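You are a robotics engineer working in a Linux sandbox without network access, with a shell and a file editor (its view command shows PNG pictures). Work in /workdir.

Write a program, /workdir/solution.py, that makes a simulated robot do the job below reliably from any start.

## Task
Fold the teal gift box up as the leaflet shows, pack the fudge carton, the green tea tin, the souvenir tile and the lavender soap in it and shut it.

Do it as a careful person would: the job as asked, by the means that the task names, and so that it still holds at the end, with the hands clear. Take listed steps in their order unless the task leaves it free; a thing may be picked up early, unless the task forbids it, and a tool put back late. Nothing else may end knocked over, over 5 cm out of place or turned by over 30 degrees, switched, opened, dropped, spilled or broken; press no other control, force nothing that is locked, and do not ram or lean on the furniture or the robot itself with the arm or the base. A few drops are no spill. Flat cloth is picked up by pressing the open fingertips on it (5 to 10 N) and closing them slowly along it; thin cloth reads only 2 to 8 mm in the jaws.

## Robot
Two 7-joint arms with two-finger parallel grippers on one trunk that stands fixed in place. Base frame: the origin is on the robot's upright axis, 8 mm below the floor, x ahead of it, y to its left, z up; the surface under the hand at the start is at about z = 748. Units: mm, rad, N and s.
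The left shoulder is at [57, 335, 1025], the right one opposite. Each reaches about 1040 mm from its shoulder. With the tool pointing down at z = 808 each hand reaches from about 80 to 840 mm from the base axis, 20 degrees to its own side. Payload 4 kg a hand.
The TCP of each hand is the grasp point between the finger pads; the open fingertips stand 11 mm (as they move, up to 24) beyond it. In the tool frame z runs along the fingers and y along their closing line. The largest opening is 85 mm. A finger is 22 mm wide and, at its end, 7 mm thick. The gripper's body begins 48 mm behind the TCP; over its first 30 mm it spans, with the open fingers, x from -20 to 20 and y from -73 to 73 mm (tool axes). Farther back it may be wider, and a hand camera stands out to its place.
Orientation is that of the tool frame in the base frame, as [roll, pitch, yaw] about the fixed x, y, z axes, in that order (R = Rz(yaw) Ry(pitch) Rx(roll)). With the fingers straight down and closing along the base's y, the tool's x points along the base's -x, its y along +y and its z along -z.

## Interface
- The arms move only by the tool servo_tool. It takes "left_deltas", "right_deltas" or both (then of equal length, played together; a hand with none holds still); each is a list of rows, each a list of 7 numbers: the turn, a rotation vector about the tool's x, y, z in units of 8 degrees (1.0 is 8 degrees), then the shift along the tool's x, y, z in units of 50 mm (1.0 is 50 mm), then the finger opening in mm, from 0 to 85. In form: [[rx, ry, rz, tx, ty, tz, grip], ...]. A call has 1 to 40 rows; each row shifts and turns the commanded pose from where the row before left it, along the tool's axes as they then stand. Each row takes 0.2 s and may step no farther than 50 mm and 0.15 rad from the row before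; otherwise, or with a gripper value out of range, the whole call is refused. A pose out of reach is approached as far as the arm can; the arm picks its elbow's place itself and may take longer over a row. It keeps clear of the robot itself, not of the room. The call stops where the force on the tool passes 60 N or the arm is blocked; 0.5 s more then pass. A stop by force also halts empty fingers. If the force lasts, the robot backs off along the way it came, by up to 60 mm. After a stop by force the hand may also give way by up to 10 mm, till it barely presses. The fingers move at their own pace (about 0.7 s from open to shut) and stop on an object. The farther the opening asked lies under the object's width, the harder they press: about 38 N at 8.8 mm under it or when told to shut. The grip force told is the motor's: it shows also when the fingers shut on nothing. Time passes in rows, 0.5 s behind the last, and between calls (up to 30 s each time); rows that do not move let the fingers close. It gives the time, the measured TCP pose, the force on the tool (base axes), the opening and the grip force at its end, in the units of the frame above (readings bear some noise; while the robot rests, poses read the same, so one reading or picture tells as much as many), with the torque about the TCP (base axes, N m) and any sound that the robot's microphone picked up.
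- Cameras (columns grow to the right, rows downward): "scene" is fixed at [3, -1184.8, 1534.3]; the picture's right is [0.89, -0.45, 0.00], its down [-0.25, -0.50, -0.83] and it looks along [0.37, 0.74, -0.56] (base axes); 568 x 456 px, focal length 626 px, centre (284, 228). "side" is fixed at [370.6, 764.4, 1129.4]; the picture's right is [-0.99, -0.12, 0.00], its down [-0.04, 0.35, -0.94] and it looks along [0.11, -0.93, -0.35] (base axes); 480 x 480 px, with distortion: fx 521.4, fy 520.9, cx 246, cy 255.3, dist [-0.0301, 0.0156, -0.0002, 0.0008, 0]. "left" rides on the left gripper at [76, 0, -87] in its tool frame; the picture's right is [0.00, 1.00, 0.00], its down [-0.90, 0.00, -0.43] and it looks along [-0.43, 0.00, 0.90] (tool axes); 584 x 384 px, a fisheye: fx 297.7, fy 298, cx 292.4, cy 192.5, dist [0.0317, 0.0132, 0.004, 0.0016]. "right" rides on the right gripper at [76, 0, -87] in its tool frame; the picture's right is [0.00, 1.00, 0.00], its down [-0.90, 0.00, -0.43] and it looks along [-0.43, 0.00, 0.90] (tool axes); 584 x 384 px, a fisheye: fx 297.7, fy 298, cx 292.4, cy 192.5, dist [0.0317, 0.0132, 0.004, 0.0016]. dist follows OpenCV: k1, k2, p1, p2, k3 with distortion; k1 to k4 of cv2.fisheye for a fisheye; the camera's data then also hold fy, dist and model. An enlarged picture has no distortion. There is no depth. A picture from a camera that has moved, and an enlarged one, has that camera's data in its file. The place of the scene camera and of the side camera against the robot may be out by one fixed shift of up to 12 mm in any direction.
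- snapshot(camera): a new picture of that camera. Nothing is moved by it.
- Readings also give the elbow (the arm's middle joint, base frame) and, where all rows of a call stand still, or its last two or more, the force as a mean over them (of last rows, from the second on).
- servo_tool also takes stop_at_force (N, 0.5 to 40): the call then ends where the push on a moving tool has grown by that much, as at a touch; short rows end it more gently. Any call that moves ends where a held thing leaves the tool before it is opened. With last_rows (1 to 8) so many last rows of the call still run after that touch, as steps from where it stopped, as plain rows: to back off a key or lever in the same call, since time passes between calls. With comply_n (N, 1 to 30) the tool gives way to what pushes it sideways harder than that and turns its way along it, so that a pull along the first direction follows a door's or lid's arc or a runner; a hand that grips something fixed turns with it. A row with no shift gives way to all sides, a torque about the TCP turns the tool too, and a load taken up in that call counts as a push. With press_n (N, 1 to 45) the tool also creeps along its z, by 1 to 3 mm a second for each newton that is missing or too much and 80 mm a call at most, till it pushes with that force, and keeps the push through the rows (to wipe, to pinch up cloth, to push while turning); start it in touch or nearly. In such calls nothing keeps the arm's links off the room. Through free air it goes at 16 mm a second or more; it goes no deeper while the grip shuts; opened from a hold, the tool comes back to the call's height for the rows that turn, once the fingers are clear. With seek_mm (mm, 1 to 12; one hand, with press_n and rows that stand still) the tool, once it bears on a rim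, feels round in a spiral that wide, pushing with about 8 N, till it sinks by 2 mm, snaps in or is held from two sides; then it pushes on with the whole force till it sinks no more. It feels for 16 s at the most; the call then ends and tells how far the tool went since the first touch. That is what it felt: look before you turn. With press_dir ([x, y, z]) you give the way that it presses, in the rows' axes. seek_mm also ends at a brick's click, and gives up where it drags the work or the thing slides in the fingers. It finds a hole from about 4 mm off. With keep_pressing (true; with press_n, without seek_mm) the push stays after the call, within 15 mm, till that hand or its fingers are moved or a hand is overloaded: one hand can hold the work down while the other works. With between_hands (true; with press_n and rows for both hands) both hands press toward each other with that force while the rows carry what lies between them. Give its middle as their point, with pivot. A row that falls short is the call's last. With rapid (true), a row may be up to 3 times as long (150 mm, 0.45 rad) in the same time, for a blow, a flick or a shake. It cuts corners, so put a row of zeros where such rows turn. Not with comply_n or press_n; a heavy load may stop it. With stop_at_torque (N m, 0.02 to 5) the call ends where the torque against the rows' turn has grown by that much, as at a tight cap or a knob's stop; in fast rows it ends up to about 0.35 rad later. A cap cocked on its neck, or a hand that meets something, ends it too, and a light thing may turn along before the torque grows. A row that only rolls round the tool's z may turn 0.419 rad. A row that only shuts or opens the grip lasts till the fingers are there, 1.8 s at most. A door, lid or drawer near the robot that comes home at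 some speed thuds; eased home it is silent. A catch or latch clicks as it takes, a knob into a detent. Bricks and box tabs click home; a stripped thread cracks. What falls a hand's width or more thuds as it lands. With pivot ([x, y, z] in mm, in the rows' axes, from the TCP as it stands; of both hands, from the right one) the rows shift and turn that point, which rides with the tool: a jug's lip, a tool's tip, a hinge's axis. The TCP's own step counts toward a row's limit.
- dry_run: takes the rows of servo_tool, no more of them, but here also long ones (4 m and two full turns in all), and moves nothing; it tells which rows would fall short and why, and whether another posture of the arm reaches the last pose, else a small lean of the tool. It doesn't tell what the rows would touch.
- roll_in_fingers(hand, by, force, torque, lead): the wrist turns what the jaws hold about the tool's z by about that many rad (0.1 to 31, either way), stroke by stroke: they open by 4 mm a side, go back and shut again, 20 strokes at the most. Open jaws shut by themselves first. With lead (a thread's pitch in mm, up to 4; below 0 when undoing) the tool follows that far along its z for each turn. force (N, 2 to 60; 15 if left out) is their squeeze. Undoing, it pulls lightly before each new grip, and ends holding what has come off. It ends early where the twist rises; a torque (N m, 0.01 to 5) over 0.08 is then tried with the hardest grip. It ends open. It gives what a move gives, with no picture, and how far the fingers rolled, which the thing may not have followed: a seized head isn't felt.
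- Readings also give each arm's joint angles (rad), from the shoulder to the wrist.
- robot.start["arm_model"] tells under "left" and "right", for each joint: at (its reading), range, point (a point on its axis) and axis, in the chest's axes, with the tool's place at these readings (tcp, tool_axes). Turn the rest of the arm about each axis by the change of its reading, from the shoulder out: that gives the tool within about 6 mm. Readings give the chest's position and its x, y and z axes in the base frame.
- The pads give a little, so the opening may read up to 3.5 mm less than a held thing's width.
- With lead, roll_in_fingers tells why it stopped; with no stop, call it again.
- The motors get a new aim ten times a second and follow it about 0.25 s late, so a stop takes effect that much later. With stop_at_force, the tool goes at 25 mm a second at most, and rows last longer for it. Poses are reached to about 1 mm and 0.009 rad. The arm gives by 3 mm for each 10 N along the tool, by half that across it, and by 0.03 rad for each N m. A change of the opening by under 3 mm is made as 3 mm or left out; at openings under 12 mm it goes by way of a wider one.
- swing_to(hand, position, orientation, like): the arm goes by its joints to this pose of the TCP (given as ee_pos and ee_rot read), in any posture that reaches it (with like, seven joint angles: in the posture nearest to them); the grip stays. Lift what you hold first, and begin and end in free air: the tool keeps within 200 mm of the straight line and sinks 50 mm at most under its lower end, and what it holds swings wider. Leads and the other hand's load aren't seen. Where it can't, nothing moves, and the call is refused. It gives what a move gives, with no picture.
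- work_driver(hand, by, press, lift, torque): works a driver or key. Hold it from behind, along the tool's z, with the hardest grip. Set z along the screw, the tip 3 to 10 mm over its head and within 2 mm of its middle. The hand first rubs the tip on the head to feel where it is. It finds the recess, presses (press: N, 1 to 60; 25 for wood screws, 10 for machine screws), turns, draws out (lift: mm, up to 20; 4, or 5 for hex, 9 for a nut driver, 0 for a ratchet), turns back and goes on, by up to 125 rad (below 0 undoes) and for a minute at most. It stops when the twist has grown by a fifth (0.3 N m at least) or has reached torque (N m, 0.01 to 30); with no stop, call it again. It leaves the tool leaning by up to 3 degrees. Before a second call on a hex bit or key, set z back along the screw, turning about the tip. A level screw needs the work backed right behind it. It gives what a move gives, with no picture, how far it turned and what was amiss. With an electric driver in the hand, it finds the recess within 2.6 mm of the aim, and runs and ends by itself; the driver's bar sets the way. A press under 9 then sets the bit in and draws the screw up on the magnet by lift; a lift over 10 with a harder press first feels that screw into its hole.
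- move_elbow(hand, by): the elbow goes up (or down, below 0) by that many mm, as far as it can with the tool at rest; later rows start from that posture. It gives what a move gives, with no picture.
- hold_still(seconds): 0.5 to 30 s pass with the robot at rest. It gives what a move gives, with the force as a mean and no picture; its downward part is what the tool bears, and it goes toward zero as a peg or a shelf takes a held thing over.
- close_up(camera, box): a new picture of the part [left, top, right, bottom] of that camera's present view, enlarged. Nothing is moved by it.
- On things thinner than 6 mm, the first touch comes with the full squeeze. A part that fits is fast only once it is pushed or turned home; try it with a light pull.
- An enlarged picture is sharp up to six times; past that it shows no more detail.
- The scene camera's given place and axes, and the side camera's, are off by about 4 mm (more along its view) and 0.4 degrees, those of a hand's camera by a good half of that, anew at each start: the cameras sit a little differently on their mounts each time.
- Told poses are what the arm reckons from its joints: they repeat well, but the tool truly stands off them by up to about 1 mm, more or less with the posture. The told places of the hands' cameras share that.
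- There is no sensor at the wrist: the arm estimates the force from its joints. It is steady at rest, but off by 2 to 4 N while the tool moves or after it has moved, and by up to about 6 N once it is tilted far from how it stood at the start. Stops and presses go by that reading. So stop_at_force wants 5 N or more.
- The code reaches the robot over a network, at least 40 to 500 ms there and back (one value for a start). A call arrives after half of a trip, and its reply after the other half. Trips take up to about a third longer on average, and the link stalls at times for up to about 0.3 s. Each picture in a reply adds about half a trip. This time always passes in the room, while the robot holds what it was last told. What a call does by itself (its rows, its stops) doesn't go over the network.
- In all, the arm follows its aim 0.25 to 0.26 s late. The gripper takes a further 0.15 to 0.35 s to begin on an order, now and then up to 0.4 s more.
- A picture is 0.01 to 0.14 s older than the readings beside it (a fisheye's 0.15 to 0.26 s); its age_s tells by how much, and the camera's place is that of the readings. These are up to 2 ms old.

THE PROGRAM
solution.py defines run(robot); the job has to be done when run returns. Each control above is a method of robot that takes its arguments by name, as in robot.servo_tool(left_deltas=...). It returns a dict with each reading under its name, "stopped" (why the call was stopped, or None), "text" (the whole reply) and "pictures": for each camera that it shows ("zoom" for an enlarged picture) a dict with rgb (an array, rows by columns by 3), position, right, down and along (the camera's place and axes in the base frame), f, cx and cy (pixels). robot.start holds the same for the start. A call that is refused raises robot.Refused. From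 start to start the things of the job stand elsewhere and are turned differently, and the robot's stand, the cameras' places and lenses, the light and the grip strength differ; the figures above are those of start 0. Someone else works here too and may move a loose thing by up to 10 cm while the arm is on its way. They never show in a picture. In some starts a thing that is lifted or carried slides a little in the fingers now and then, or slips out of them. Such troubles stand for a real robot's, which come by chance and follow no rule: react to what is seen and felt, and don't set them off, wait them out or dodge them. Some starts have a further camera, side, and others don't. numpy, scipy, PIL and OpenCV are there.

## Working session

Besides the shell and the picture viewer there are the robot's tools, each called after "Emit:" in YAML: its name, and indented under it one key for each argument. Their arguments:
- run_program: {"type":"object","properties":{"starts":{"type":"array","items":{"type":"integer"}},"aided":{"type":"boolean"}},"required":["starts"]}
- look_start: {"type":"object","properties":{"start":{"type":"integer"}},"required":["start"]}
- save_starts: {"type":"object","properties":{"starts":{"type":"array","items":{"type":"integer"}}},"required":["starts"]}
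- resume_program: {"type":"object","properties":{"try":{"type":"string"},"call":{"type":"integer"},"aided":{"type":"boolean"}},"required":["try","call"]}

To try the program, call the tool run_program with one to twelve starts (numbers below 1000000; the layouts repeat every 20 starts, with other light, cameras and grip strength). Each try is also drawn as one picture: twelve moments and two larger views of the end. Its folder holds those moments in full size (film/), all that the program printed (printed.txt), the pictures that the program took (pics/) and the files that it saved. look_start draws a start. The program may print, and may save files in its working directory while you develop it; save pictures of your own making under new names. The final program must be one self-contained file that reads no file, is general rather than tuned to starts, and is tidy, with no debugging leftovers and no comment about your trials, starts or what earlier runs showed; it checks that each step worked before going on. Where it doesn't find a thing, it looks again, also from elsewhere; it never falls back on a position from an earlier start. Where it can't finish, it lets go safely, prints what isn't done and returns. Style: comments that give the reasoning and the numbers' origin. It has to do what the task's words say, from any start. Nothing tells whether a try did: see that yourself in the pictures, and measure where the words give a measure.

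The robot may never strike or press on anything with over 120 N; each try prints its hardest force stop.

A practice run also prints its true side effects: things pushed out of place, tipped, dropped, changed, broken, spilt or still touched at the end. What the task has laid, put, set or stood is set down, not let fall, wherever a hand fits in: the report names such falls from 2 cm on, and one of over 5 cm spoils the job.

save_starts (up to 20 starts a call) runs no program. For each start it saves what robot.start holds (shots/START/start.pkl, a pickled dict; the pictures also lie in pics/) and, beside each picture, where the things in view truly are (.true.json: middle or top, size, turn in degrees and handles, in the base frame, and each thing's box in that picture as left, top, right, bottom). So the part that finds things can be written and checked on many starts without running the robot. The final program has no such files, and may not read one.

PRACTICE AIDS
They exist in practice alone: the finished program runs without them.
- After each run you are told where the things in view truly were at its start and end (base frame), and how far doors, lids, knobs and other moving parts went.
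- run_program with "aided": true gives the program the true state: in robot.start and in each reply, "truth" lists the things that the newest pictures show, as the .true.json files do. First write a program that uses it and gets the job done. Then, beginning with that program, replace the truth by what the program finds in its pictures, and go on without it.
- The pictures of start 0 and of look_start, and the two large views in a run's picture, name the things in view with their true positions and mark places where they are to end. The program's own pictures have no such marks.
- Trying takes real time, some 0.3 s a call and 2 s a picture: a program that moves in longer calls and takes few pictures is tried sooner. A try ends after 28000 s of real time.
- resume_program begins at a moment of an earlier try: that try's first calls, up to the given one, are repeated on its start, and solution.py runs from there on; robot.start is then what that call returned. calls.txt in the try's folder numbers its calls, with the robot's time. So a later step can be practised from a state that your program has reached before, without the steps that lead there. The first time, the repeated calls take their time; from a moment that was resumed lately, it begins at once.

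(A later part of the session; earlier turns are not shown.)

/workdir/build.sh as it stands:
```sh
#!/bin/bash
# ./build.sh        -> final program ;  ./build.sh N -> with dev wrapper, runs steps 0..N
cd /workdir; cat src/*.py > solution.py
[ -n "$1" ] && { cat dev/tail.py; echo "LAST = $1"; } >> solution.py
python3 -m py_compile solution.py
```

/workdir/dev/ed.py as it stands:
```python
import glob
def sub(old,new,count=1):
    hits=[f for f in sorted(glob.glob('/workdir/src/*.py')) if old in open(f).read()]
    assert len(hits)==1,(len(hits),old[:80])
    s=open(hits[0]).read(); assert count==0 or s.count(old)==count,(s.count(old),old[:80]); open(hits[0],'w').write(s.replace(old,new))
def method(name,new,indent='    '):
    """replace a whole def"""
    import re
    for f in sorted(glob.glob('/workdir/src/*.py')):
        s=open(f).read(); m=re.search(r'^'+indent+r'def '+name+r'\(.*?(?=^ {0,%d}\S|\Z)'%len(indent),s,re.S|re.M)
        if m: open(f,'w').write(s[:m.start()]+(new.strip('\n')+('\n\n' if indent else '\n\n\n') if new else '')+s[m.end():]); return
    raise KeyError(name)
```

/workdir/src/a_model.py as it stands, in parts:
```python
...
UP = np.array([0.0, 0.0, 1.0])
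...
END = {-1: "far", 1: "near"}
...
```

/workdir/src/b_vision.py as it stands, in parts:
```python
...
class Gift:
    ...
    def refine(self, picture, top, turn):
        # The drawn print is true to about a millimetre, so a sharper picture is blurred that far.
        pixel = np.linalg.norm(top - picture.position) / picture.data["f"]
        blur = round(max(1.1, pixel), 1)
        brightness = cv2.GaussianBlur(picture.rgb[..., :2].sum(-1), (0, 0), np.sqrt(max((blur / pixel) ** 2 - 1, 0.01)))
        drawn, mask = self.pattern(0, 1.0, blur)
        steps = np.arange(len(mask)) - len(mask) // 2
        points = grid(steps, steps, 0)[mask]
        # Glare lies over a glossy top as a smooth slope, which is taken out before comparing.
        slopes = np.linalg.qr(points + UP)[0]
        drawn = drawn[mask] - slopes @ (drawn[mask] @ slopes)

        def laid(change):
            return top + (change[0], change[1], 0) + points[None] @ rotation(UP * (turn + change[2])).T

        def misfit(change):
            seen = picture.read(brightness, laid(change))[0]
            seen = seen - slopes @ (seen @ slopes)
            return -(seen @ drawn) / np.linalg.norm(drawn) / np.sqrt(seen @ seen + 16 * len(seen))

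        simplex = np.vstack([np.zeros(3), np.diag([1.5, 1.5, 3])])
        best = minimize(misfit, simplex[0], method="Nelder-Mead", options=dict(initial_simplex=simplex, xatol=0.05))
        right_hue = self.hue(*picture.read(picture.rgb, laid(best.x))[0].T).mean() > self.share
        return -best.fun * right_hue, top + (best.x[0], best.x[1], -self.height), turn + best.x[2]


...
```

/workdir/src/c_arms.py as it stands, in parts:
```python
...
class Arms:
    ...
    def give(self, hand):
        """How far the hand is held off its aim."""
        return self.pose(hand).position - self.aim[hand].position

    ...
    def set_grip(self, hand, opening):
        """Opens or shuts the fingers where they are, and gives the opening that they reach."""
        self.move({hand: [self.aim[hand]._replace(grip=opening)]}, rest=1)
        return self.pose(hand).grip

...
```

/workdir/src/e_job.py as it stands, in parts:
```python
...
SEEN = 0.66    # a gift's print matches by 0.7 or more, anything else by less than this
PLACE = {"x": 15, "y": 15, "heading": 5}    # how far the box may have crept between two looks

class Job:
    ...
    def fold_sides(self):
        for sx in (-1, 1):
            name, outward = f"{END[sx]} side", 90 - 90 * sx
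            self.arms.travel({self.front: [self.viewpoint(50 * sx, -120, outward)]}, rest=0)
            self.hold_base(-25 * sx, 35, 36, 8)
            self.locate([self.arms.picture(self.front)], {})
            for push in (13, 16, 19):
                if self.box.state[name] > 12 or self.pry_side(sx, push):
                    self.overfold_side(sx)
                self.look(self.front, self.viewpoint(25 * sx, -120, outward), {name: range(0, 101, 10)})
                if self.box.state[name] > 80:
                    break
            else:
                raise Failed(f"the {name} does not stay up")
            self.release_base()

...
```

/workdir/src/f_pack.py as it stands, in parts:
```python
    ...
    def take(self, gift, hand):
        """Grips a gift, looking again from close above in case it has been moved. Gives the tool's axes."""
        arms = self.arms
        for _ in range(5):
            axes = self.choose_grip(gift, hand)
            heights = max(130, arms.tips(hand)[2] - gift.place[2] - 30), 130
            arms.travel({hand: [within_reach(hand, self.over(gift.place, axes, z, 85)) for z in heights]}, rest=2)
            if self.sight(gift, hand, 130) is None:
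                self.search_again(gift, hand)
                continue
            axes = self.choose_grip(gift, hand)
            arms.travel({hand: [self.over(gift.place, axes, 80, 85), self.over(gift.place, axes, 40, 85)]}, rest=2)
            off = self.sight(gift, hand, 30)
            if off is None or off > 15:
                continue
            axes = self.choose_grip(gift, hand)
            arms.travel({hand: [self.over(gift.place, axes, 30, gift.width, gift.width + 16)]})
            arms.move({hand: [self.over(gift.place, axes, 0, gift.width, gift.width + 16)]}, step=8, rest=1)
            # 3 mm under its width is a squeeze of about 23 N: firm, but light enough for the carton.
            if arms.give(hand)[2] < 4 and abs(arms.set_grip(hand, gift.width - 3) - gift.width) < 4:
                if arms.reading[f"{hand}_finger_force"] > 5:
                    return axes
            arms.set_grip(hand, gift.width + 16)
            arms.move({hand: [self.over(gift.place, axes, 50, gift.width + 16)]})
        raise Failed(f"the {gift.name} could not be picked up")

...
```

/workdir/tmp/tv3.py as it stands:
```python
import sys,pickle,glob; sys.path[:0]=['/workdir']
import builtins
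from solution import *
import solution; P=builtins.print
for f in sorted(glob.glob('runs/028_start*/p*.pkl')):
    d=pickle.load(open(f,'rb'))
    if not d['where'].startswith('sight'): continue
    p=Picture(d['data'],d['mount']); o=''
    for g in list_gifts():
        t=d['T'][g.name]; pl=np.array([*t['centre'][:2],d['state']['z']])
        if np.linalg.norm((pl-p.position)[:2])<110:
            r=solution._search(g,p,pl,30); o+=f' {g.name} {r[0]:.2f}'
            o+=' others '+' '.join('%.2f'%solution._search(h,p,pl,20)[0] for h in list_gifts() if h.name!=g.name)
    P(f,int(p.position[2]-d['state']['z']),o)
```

View /workdir/tmp/m.png

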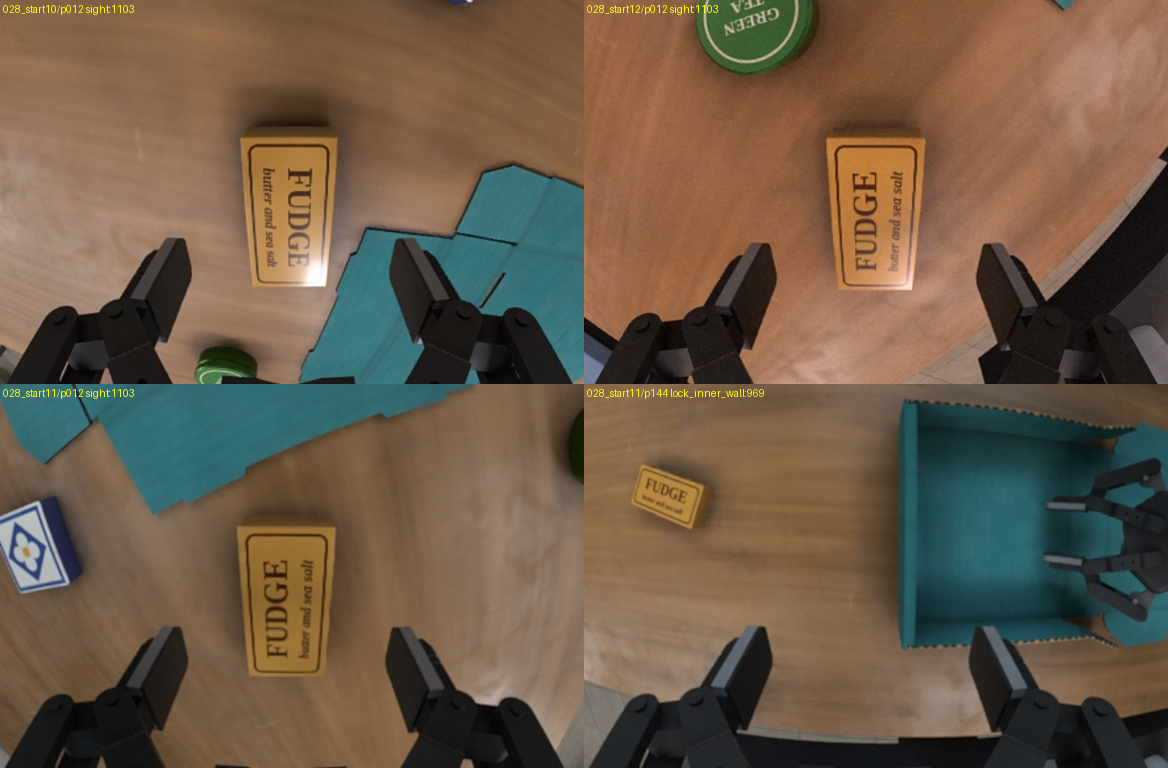

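```bash
cd /workdir && PYTHONPATH=dev python3 - <<'E'
from ed import *
sub('''        # Glare lies over a glossy top as a smooth slope, which is taken out before comparing.
        slopes = np.linalg.qr(points + UP)[0]
''','''        # Glare lies over a glossy top as a smooth swell, which is taken out before comparing.
        slopes = np.linalg.qr(np.polynomial.polynomial.polyvander2d(*points[:, :2].T / 40, (3, 2)))[0]
''')
sub('''            # 3 mm under its width is a squeeze of about 23 N: firm, but light enough for the carton.
            if arms.give(hand)[2] < 4 and abs(arms.set_grip(hand, gift.width - 3) - gift.width) < 4:
                if arms.reading[f"{hand}_finger_force"] > 5:
                    return axes
''','''            if arms.give(hand)[2] < 4 and abs(arms.set_grip(hand, gift.width - SQUEEZE) - gift.width) < 2.8:
                return axes
''')
sub('gift.width - 3)','gift.width - SQUEEZE)',0)
sub('''PLACE = {''','''SQUEEZE = 4    # so far under a gift's width, the grip is firm and still light enough for the carton
PLACE = {''')
sub('''                if self.box.state[name] > 80:
                    break
''','''                if self.box.state[name] > 80:
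                    self.box.state.update({name: 88, f"{END[sx]} front ear": -15, f"{END[sx]} back ear": -15})
                    break
''')
E
./build.sh 9; python3 tmp/tv3.py | awk 'NR%6==0 || NR<3'
```

```text
runs/028_start10/p010.pkl 232  fudge carton 0.86 others 0.00 0.00 0.00 souvenir tile 0.00 others 0.00 0.00 0.00
runs/028_start10/p012.pkl 143  fudge carton 0.78 others 0.00 0.00 0.00 souvenir tile 0.00 others 0.00 0.00 0.00
runs/028_start10/p025.pkl 143  fudge carton 0.78 others 0.00 0.00 0.00 souvenir tile 0.00 others 0.00 0.00 0.00
runs/028_start11/p012.pkl 142  fudge carton 0.85 others 0.00 0.00 0.00
runs/028_start11/p042.pkl 142  souvenir tile 0.97 others 0.00 0.00 0.00
runs/028_start12/p030.pkl 144  fudge carton 0.84 others 0.00 0.00 0.00 green tea tin 0.00 others 0.25 0.00 0.00
runs/028_start14/p012.pkl 143  souvenir tile 0.97 others 0.00 0.00 0.00
runs/028_start5/p024.pkl 143  souvenir tile 0.97 others 0.00 0.00 0.00
```

Emit:
run_program:
  starts: [11,12,5,10,14,4]
  aided: true

```text
start 11: the program ran to its end; ended at 484 s after 237 calls; force stops 0; side effects: none; picture: runs/029_start11/film.png
truly, at the start (base frame, mm): teal gift box middle [467.0, 40.0, 740.0], turned -178.0 degrees; fudge carton middle [498.0, 310.0, 749.0], turned -111.0 degrees; teal gift box inside top [467.0, 38.0, 742.0], turned -178.0 degrees; green tea tin middle [289.0, 285.0, 749.0], turned -66.0 degrees; souvenir tile middle [628.0, 226.0, 747.0], turned 78.0 degrees; lavender soap middle [474.0, -396.0, 749.0], turned 43.0 degrees; teal gift box inner wall middle [460.0, 215.0, 740.0], turned to -0.0 degrees (shut 90.0, open 0.0); teal gift box wall top middle [461.0, 185.0, 740.0], turned to -0.0 degrees (shut 90.0, open 0.0); teal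 gift box front wall middle [462.0, 154.0, 740.0], turned to -0.0 degrees (shut 90.0, open 0.0); teal gift box lid middle [476.0, -184.0, 740.0], turned to 0.0 degrees (shut 90.0, open 0.0); teal gift box back wall middle [472.0, -75.0, 740.0], turned to -0.0 degrees (shut 90.0, open 0.0); teal gift box right lid wing middle [368.0, -192.0, 740.0], turned to 0.0 degrees (shut 90.0, open 0.0); teal gift box right back ear middle [353.0, -78.0, 740.0], turned to 0.0 degrees (shut 90.0, open 0.0); teal gift box left front ear middle [581.0, 157.0, 740.0], turned to -0.0 degrees (shut 90.0, open 0.0); teal gift box right front ear middle [343.0, 147.0, 740.0], turned to -0.0 degrees (shut 90.0, open 0.0); teal gift box left lid wing middle [585.0, -183.0, 740.0], turned to 0.0 degrees (shut 90.0, open 0.0)
truly, at the end (base frame, mm): teal gift box middle [454.0, 38.0, 740.0], turned 179.0 degrees; fudge carton middle [419.0, 60.0, 752.0], turned -91.0 degrees; teal gift box inside top [454.0, 36.0, 742.0], turned 179.0 degrees; green tea tin middle [341.0, 354.0, 749.0], turned -57.0 degrees; souvenir tile middle [655.0, 265.0, 747.0], turned 78.0 degrees; lavender soap middle [474.0, -396.0, 749.0], turned 43.0 degrees; teal gift box lid flap middle [451.0, -217.0, 898.0], turned to 59.7 degrees (shut 90.0, open 0.0); teal gift box right front ear middle [393.0, 122.0, 768.0], turned to 89.6 degrees (shut 90.0, open 0.0); teal gift box front wall middle [455.0, 124.0, 768.0], turned to 89.5 degrees (shut 90.0, open 0.0); teal gift box wall top middle [455.0, 121.0, 796.0], turned to 84.1 degrees (shut 90.0, open 0.0); teal gift box inner wall middle [455.0, 117.0, 769.0], turned to 95.1 degrees (shut 90.0, open 0.0); teal gift box left front ear middle [518.0, 120.0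, 768.0], turned to 89.6 degrees (shut 90.0, open 0.0); teal gift box lid middle [452.0, -156.0, 825.0], turned to -0.3 degrees (shut 90.0, open 0.0); teal gift box right side middle [363.0, 39.0, 768.0], turned to 90.0 degrees (shut 90.0, open 0.0); teal gift box right lid wing middle [366.0, -144.0, 844.0], turned to 94.0 degrees (shut 90.0, open 0.0); teal gift box left lid wing middle [536.0, -147.0, 844.0], turned to 95.9 degrees (shut 90.0, open 0.0)
truly, parts that move: teal gift box inner wall turns from 90 (shut) to 0 (open) degrees: -0 at the start, -3.6 to 109.4 on the way, 95.1 at the end; teal gift box wall top turns from 90 (shut) to 0 (open) degrees: -0 at the start, -0 to 97.6 on the way, 84.1 at the end; teal gift box front wall turns from 90 (shut) to 0 (open) degrees: -0 at the start, -0 to 90.4 on the way, 89.5 at the end; teal gift box lid turns from 90 (shut) to 0 (open) degrees: 0 at the start, -1 to 11.9 on the way, -0.3 at the end; teal gift box back wall turns from 90 (shut) to 0 (open) degrees: -0 at the start, -0 to 82.7 on the way, 38.5 at the end; teal gift box right lid wing turns from 90 (shut) to 0 (open) degrees: 0 at the start, 0 to 159.1 on the way, 94 at the end; teal gift box right back ear turns from 90 (shut) to 0 (open) degrees: 0 at the start, -50.2 to 146.3 on the way, 86.2 at the end; teal gift box left front ear turns from 90 (shut) to 0 (open) degrees: -0 at the start, -27.9 to 144.7 on the way, 89.6 at the end

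start 12: the program ran to its end; ended at 584 s after 267 calls; force stops 0; side effects: none; picture: runs/029_start12/film.png
truly, at the start (base frame, mm): teal gift box middle [474.0, -175.0, 749.0], turned 2.0 degrees; fudge carton middle [409.0, 312.0, 757.0], turned -58.0 degrees; teal gift box inside top [474.0, -173.0, 750.0], turned 2.0 degrees; green tea tin middle [503.0, 257.0, 758.0], turned 42.0 degrees; souvenir tile middle [705.0, 146.0, 755.0], turned -58.0 degrees; lavender soap middle [308.0, -404.0, 757.0], turned 135.0 degrees; teal gift box lid flap middle [460.0, 153.0, 749.0], turned to 0.0 degrees (shut 90.0, open 0.0); teal gift box front wall middle [479.0, -289.0, 749.0], turned to -0.0 degrees (shut 90.0, open 0.0); teal gift box wall top middle [480.0, -320.0, 749.0], turned to -0.0 degrees (shut 90.0, open 0.0); teal gift box inner wall middle [482.0, -350.0, 749.0], turned to -0.0 degrees (shut 90.0, open 0.0); teal gift box left front ear middle [360.0, -292.0, 749.0], turned to -0.0 degrees (shut 90.0, open 0.0); teal gift box lid middle [464.0, 49.0, 749.0], turned to 0.0 degrees (shut 90.0, open 0.0); teal gift box right front ear middle [598.0, -282.0, 749.0], turned to -0.0 degrees (shut 90.0, open 0.0); teal gift box right lid wing middle [573.0, 57.0, 749.0], turned to 0.0 degrees (shut 90.0, open 0.0); teal gift box left side middle [355.0, -180.0, 749.0], turned to 0.0 degrees (shut 90.0, open 0.0); teal gift box right side middle [593.0, -169.0, 749.0], turned to 0.0 degrees (shut 90.0, open 0.0)
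truly, at the end (base frame, mm): teal gift box middle [450.0, -59.0, 749.0], turned -6.0 degrees; fudge carton middle [410.0, -79.0, 760.0], turned -96.0 degrees; teal gift box inside top [450.0, -57.0, 750.0], turned -6.0 degrees; green tea tin middle [479.0, -96.0, 761.0], turned -21.0 degrees; souvenir tile middle [424.0, -7.0, 758.0], turned -96.0 degrees; lavender soap middle [492.0, -28.0, 760.0], turned -97.0 degrees; teal gift box wall top middle [441.0, -142.0, 804.0], turned to 84.4 degrees (shut 90.0, open 0.0); teal gift box front wall middle [441.0, -145.0, 776.0], turned to 89.5 degrees (shut 90.0, open 0.0); teal gift box inner wall middle [442.0, -138.0, 777.0], turned to 94.8 degrees (shut 90.0, open 0.0); teal gift box right front ear middle [503.0, -148.0, 776.0], turned to 89.6 degrees (shut 90.0, open 0.0); teal gift box lid flap middle [442.0, -134.0, 776.0], turned to 87.3 degrees (shut 90.0, open 0.0); teal gift box left front ear middle [379.0, -135.0, 776.0], turned to 89.6 degrees (shut 90.0, open 0.0); teal gift box lid middle [451.0, -53.0, 802.0], turned to 92.7 degrees (shut 90.0, open 0.0); gift box leaflet middle [734.0, -167.0, 880.0], turned -91.0 degrees; teal gift box right lid wing middle [534.0, -65.0, 780.0], turned to 98.1 degrees (shut 90.0, open 0.0); teal gift box right side middle [541.0, -69.0, 776.0], turned to 89.5 degrees (shut 90.0, open 0.0)
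truly, parts that move: teal gift box lid flap turns from 90 (shut) to 0 (open) degrees: 0 at the start, -1.5 to 111.6 on the way, 87.3 at the end; teal gift box front wall turns from 90 (shut) to 0 (open) degrees: -0 at the start, -0 to 90.5 on the way, 89.5 at the end; teal gift box wall top turns from 90 (shut) to 0 (open) degrees: -0 at the start, -0 to 98.4 on the way, 84.4 at the end; teal gift box inner wall turns from 90 (shut) to 0 (open) degrees: -0 at the start, -3.2 to 100.6 on the way, 94.8 at the end; teal gift box left front ear turns from 90 (shut) to 0 (open) degrees: -0 at the start, -41.8 to 143.1 on the way, 89.6 at the end; teal gift box lid turns from 90 (shut) to 0 (open) degrees: 0 at the start, -1.1 to 92.7 on the way, 92.7 at the end; teal gift box right front ear turns from 90 (shut) to 0 (open) degrees: -0 at the start, -42 to 144 on the way, 89.6 at the end; teal gift box right lid wing turns from 90 (shut) to 0 (open) degrees: 0 at the start, 0 to 165.5 on the way, 98.1 at the end

start 5: the program ran to its end; ended at 480 s after 220 calls; force stops 0; side effects: none; picture: runs/029_start5/film.png
truly, at the start (base frame, mm): teal gift box middle [638.0, 63.0, 737.0], turned 166.0 degrees; fudge carton middle [548.0, 337.0, 745.0], turned 169.0 degrees; teal gift box inside top [638.0, 61.0, 738.0], turned 166.0 degrees; green tea tin middle [824.0, 244.0, 746.0], turned 151.0 degrees; souvenir tile middle [464.0, 245.0, 743.0], turned 33.0 degrees; lavender soap middle [701.0, -334.0, 745.0], turned -48.0 degrees; teal gift box right lid wing middle [479.0, -132.0, 737.0], turned to 0.0 degrees (shut 90.0, open 0.0); teal gift box lid middle [586.0, -154.0, 737.0], turned to 0.0 degrees (shut 90.0, open 0.0); teal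 gift box lid flap middle [561.0, -256.0, 737.0], turned to 0.0 degrees (shut 90.0, open 0.0); teal gift box right back ear middle [496.0, -18.0, 737.0], turned to 0.0 degrees (shut 90.0, open 0.0); teal gift box back wall middle [611.0, -48.0, 737.0], turned to -0.0 degrees (shut 90.0, open 0.0); teal gift box left lid wing middle [690.0, -183.0, 737.0], turned to 0.0 degrees (shut 90.0, open 0.0); teal gift box left back ear middle [727.0, -75.0, 737.0], turned to 0.0 degrees (shut 90.0, open 0.0); teal gift box right side middle [523.0, 91.0, 737.0], turned to 0.0 degrees (shut 90.0, open 0.0); teal gift box right front ear middle [549.0, 200.0, 737.0], turned to -0.0 degrees (shut 90.0, open 0.0); teal gift box left side middle [754.0, 35.0, 737.0], turned to 0.0 degrees (shut 90.0, open 0.0)
truly, at the end (base frame, mm): teal gift box middle [510.0, 57.0, 737.0], turned -174.0 degrees; fudge carton middle [548.0, 337.0, 745.0], turned 169.0 degrees; teal gift box inside top [510.0, 55.0, 738.0], turned -174.0 degrees; green tea tin middle [716.0, 340.0, 746.0], turned 152.0 degrees; souvenir tile middle [431.0, 370.0, 743.0], turned 33.0 degrees; lavender soap middle [701.0, -334.0, 745.0], turned -48.0 degrees; teal gift box left front ear middle [564.0, 146.0, 765.0], turned to 89.6 degrees (shut 90.0, open 0.0); teal gift box front wall middle [501.0, 143.0, 764.0], turned to 89.5 degrees (shut 90.0, open 0.0); teal gift box wall top middle [501.0, 140.0, 792.0], turned to 82.9 degrees (shut 90.0, open 0.0); teal gift box inner wall middle [502.0, 136.0, 765.0], turned to 96.3 degrees (shut 90.0, open 0.0); teal gift box right front ear middle [439.0, 134.0, 764.0], turned to 89.6 degrees (shut 90.0, open 0.0); teal gift box lid flap middle [535.0, -196.0,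 895.0], turned to 59.7 degrees (shut 90.0, open 0.0); teal gift box left side middle [601.0, 66.0, 764.0], turned to 88.9 degrees (shut 90.0, open 0.0); teal gift box right side middle [418.0, 48.0, 764.0], turned to 89.8 degrees (shut 90.0, open 0.0); teal gift box right lid wing middle [443.0, -134.0, 841.0], turned to 94.9 degrees (shut 90.0, open 0.0); teal gift box lid middle [529.0, -136.0, 822.0], turned to -0.2 degrees (shut 90.0, open 0.0)
truly, parts that move: teal gift box right lid wing turns from 90 (shut) to 0 (open) degrees: 0 at the start, 0 to 160.5 on the way, 94.9 at the end; teal gift box lid turns from 90 (shut) to 0 (open) degrees: 0 at the start, -1.1 to 13.1 on the way, -0.2 at the end; teal gift box lid flap turns from 90 (shut) to 0 (open) degrees: 0 at the start, -1.2 to 108.2 on the way, 59.7 at the end; teal gift box right back ear turns from 90 (shut) to 0 (open) degrees: 0 at the start, -41.6 to 145 on the way, 86.1 at the end; teal gift box back wall turns from 90 (shut) to 0 (open) degrees: -0 at the start, -0 to 84.3 on the way, 38.7 at the end; teal gift box left lid wing turns from 90 (shut) to 0 (open) degrees: 0 at the start, 0 to 161.4 on the way, 95.5 at the end; teal gift box left back ear turns from 90 (shut) to 0 (open) degrees: 0 at the start, -27.1 to 143.3 on the way, 84.9 at the end; teal gift box right side turns from 90 (shut) to 0 (open) degrees: 0 at the start, -0.1 to 150.2 on the way, 89.8 at the end

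start 10: the program ran to its end; ended at 547 s after 209 calls; force stops 0; side effects: none; picture: runs/029_start10/film.png
truly, at the start (base frame, mm): teal gift box middle [472.0, 142.0, 749.0], turned -176.0 degrees; fudge carton middle [545.0, 396.0, 757.0], turned -164.0 degrees; teal gift box inside top [472.0, 141.0, 750.0], turned -176.0 degrees; green tea tin middle [381.0, 403.0, 758.0], turned -12.0 degrees; souvenir tile middle [698.0, 368.0, 755.0], turned -12.0 degrees; lavender soap middle [510.0, -394.0, 757.0], turned 87.0 degrees; teal gift box lid middle [488.0, -80.0, 749.0], turned to 0.0 degrees (shut 90.0, open 0.0); teal gift box right lid wing middle [380.0, -92.0, 749.0], turned to 0.0 degrees (shut 90.0, open 0.0); teal gift box back wall middle [480.0, 28.0, 749.0], turned to -0.0 degrees (shut 90.0, open 0.0); teal gift box lid flap middle [496.0, -185.0, 749.0], turned to 0.0 degrees (shut 90.0, open 0.0); teal gift box right back ear middle [361.0, 21.0, 749.0], turned to 0.0 degrees (shut 90.0, open 0.0); teal gift box inner wall middle [459.0, 317.0, 749.0], turned to -0.0 degrees (shut 90.0, open 0.0); teal gift box left lid wing middle [597.0, -76.0, 749.0], turned to 0.0 degrees (shut 90.0, open 0.0); teal gift box wall top middle [461.0, 287.0, 749.0], turned to -0.0 degrees (shut 90.0, open 0.0); teal gift box left back ear middle [599.0, 39.0, 749.0], turned to 0.0 degrees (shut 90.0, open 0.0); teal gift box front wall middle [464.0, 256.0, 749.0], turned to -0.0 degrees (shut 90.0, open 0.0)
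truly, at the end (base frame, mm): teal gift box middle [422.0, 38.0, 749.0], turned -176.0 degrees; fudge carton middle [384.0, 59.0, 760.0], turned 94.0 degrees; teal gift box inside top [422.0, 37.0, 750.0], turned -176.0 degrees; green tea tin middle [381.0, 403.0, 758.0], turned -12.0 degrees; souvenir tile middle [698.0, 368.0, 755.0], turned -12.0 degrees; lavender soap middle [510.0, -394.0, 757.0], turned 87.0 degrees; teal gift box lid flap middle [439.0, -215.0, 908.0], turned to 59.9 degrees (shut 90.0, open 0.0); teal gift box front wall middle [416.0, 125.0, 776.0], turned to 89.5 degrees (shut 90.0, open 0.0); teal gift box wall top middle [417.0, 122.0, 804.0], turned to 85.4 degrees (shut 90.0, open 0.0); teal gift box right front ear middle [355.0, 117.0, 776.0], turned to 89.6 degrees (shut 90.0, open 0.0); teal gift box inner wall middle [417.0, 118.0, 777.0], turned to 93.9 degrees (shut 90.0, open 0.0); teal gift box left front ear middle [479.0, 126.0, 777.0], turned to 89.6 degrees (shut 90.0, open 0.0); teal gift box lid middle [435.0, -155.0, 834.0], turned to -0.3 degrees (shut 90.0, open 0.0); teal gift box right lid wing middle [349.0, -150.0, 853.0], turned to 94.1 degrees (shut 90.0, open 0.0); teal gift box left lid wing middle [519.0, -138.0, 853.0], turned to 96.5 degrees (shut 90.0, open 0.0); teal gift box right side middle [331.0, 32.0, 776.0], turned to 89.8 degrees (shut 90.0, open 0.0)
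truly, parts that move: teal gift box lid turns from 90 (shut) to 0 (open) degrees: 0 at the start, -1.2 to 11.7 on the way, -0.3 at the end; teal gift box right lid wing turns from 90 (shut) to 0 (open) degrees: 0 at the start, 0 to 158.7 on the way, 94.1 at the end; teal gift box back wall turns from 90 (shut) to 0 (open) degrees: -0 at the start, -0 to 83.1 on the way, 38.9 at the end; teal gift box lid flap turns from 90 (shut) to 0 (open) degrees: 0 at the start, -1.6 to 107.5 on the way, 59.9 at the end; teal gift box right back ear turns from 90 (shut) to 0 (open) degrees: 0 at the start, -46.2 to 145.4 on the way, 86 at the end; teal gift box inner wall turns from 90 (shut) to 0 (open) degrees: -0 at the start, -3.7 to 100.5 on the way, 93.9 at the end; teal gift box left lid wing turns from 90 (shut) to 0 (open) degrees: 0 at the start, 0 to 162.7 on the way, 96.5 at the end; teal gift box wall top turns from 90 (shut) to 0 (open) degrees: -0 at the start, -0 to 98.3 on the way, 85.4 at the end

start 14: the program ran to its end; ended at 486 s after 194 calls; force stops 0; side effects: none; picture: runs/029_start14/film.png
truly, at the start (base frame, mm): teal gift box middle [502.0, 91.0, 738.0], turned -172.0 degrees; fudge carton middle [403.0, 400.0, 747.0], turned -157.0 degrees; teal gift box inside top [502.0, 89.0, 740.0], turned -172.0 degrees; green tea tin middle [716.0, 328.0, 747.0], turned 24.0 degrees; souvenir tile middle [363.0, 250.0, 745.0], turned 101.0 degrees; lavender soap middle [436.0, -417.0, 747.0], turned 169.0 degrees; teal gift box lid middle [533.0, -130.0, 738.0], turned to 0.0 degrees (shut 90.0, open 0.0); teal gift box back wall middle [518.0, -22.0, 738.0], turned to -0.0 degrees (shut 90.0, open 0.0); teal gift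 box right lid wing middle [426.0, -149.0, 738.0], turned to 0.0 degrees (shut 90.0, open 0.0); teal gift box left lid wing middle [641.0, -118.0, 738.0], turned to 0.0 degrees (shut 90.0, open 0.0); teal gift box lid flap middle [548.0, -233.0, 738.0], turned to 0.0 degrees (shut 90.0, open 0.0); teal gift box right back ear middle [400.0, -37.0, 738.0], turned to 0.0 degrees (shut 90.0, open 0.0); teal gift box left back ear middle [636.0, -4.0, 738.0], turned to 0.0 degrees (shut 90.0, open 0.0); gift box leaflet middle [808.0, -43.0, 870.0], turned -87.0 degrees; teal gift box inner wall middle [478.0, 265.0, 738.0], turned to -0.0 degrees (shut 90.0, open 0.0); teal gift box right side middle [384.0, 74.0, 738.0], turned to 0.0 degrees (shut 90.0, open 0.0)
truly, at the end (base frame, mm): teal gift box middle [495.0, 79.0, 738.0], turned -179.0 degrees; fudge carton middle [403.0, 400.0, 747.0], turned -157.0 degrees; teal gift box inside top [495.0, 77.0, 740.0], turned -179.0 degrees; green tea tin middle [716.0, 328.0, 747.0], turned 24.0 degrees; souvenir tile middle [535.0, 386.0, 745.0], turned 101.0 degrees; lavender soap middle [436.0, -417.0, 747.0], turned 169.0 degrees; teal gift box right front ear middle [432.0, 161.0, 766.0], turned to 89.6 degrees (shut 90.0, open 0.0); teal gift box front wall middle [494.0, 165.0, 766.0], turned to 89.5 degrees (shut 90.0, open 0.0); teal gift box wall top middle [494.0, 162.0, 794.0], turned to 83.9 degrees (shut 90.0, open 0.0); teal gift box inner wall middle [494.0, 158.0, 767.0], turned to 95.3 degrees (shut 90.0, open 0.0); teal gift box lid flap middle [498.0, -175.0, 898.0], turned to 59.6 degrees (shut 90.0, open 0.0); teal gift box left front ear middle [557.0, 163.0, 766.0], turned to 89.6 degrees (shut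 90.0, open 0.0); teal gift box right side middle [404.0, 77.0, 766.0], turned to 90.3 degrees (shut 90.0, open 0.0); teal gift box right lid wing middle [411.0, -105.0, 843.0], turned to 91.5 degrees (shut 90.0, open 0.0); teal gift box lid middle [498.0, -115.0, 824.0], turned to -0.2 degrees (shut 90.0, open 0.0); teal gift box left side middle [587.0, 80.0, 766.0], turned to 89.1 degrees (shut 90.0, open 0.0)
truly, parts that move: teal gift box lid turns from 90 (shut) to 0 (open) degrees: 0 at the start, -1.1 to 13 on the way, -0.2 at the end; teal gift box back wall turns from 90 (shut) to 0 (open) degrees: -0 at the start, -0 to 83.9 on the way, 38.9 at the end; teal gift box right lid wing turns from 90 (shut) to 0 (open) degrees: 0 at the start, 0 to 154.6 on the way, 91.5 at the end; teal gift box left lid wing turns from 90 (shut) to 0 (open) degrees: 0 at the start, 0 to 165.3 on the way, 98.1 at the end; teal gift box lid flap turns from 90 (shut) to 0 (open) degrees: 0 at the start, -1.4 to 108 on the way, 59.6 at the end; teal gift box right back ear turns from 90 (shut) to 0 (open) degrees: 0 at the start, -47.2 to 145.9 on the way, 86.6 at the end; teal gift box left back ear turns from 90 (shut) to 0 (open) degrees: 0 at the start, -36.4 to 142.3 on the way, 85.1 at the end; teal gift box inner wall turns from 90 (shut) to 0 (open) degrees: -0 at the start, -2.3 to 109 on the way, 95.3 at the end

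start 4: the program ran to its end; ended at 405 s after 158 calls; force stops 0; side effects: gr box lid is still touched; gr box flap is still touched; picture: runs/029_start4/film.png
truly, at the start (base frame, mm): teal gift box middle [549.0, 108.0, 749.0], turned 162.0 degrees; fudge carton middle [406.0, 390.0, 758.0], turned 155.0 degrees; teal gift box inside top [548.0, 107.0, 751.0], turned 162.0 degrees; green tea tin middle [692.0, 314.0, 758.0], turned 50.0 degrees; souvenir tile middle [679.0, 450.0, 756.0], turned 108.0 degrees; lavender soap middle [597.0, -300.0, 758.0], turned -178.0 degrees; teal gift box right lid wing middle [375.0, -73.0, 749.0], turned to 0.0 degrees (shut 90.0, open 0.0); teal gift box right back ear middle [401.0, 39.0, 749.0], turned to 0.0 degrees (shut 90.0, open 0.0); teal gift box right front ear middle [471.0, 252.0, 749.0], turned to -0.0 degrees (shut 90.0, open 0.0); teal gift box lid middle [479.0, -104.0, 749.0], turned to 0.0 degrees (shut 90.0, open 0.0); teal gift box inner wall middle [604.0, 275.0, 749.0], turned to -0.0 degrees (shut 90.0, open 0.0); teal gift box back wall middle [513.0, 0.0, 749.0], turned to -0.0 degrees (shut 90.0, open 0.0); teal gift box wall top middle [595.0, 246.0, 749.0], turned to -0.0 degrees (shut 90.0, open 0.0); teal gift box lid flap middle [446.0, -203.0, 749.0], turned to 0.0 degrees (shut 90.0, open 0.0); teal gift box front wall middle [585.0, 217.0, 749.0], turned to -0.0 degrees (shut 90.0, open 0.0); teal gift box right side middle [436.0, 146.0, 749.0], turned to 0.0 degrees (shut 90.0, open 0.0)
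truly, at the end (base frame, mm): teal gift box middle [537.0, 112.0, 750.0], turned -179.0 degrees; fudge carton middle [406.0, 390.0, 758.0], turned 155.0 degrees; teal gift box inside top [537.0, 110.0, 751.0], turned -179.0 degrees; green tea tin middle [566.0, 430.0, 758.0], turned 50.0 degrees; souvenir tile middle [679.0, 450.0, 756.0], turned 108.0 degrees; lavender soap middle [597.0, -300.0, 758.0], turned -178.0 degrees; teal gift box lid flap middle [538.0, 17.0, 991.0], turned to 0.1 degrees (shut 90.0, open 0.0); teal gift box left lid wing middle [647.0, 21.0, 891.0], turned to 0.1 degrees (shut 90.0, open 0.0); teal gift box lid middle [539.0, 18.0, 886.0], turned to 7.2 degrees (shut 90.0, open 0.0); teal gift box right lid wing middle [430.0, 15.0, 889.0], turned to 0.0 degrees (shut 90.0, open 0.0); teal gift box left side middle [629.0, 114.0, 778.0], turned to 89.8 degrees (shut 90.0, open 0.0); teal gift box left back ear middle [602.0, 30.0, 778.0], turned to 89.2 degrees (shut 90.0, open 0.0); teal gift box back wall middle [539.0, 22.0, 778.0], turned to 82.4 degrees (shut 90.0, open 0.0); teal gift box right back ear middle [477.0, 27.0, 778.0], turned to 89.0 degrees (shut 90.0, open 0.0); teal gift box left front ear middle [597.0, 197.0, 778.0], turned to 89.6 degrees (shut 90.0, open 0.0); teal gift box right side middle [445.0, 110.0, 777.0], turned to 88.9 degrees (shut 90.0, open 0.0)
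truly, parts that move: teal gift box right lid wing turns from 90 (shut) to 0 (open) degrees: 0 at the start, 0 to 0 on the way, 0 at the end; teal gift box right back ear turns from 90 (shut) to 0 (open) degrees: 0 at the start, -19.4 to 144.2 on the way, 89 at the end; teal gift box right front ear turns from 90 (shut) to 0 (open) degrees: -0 at the start, -19.4 to 144.4 on the way, 89.6 at the end; teal gift box lid turns from 90 (shut) to 0 (open) degrees: 0 at the start, -1.1 to 7.4 on the way, 7.2 at the end; teal gift box inner wall turns from 90 (shut) to 0 (open) degrees: -0 at the start, -3.5 to 108.4 on the way, 97.6 at the end; teal gift box back wall turns from 90 (shut) to 0 (open) degrees: -0 at the start, -0 to 82.5 on the way, 82.4 at the end; teal gift box wall top turns from 90 (shut) to 0 (open) degrees: -0 at the start, -0 to 96.6 on the way, 81.6 at the end; teal gift box lid flap turns from 90 (shut) to 0 (open) degrees: 0 at the start, -1.3 to 0.7 on the way, 0.1 at the end
```

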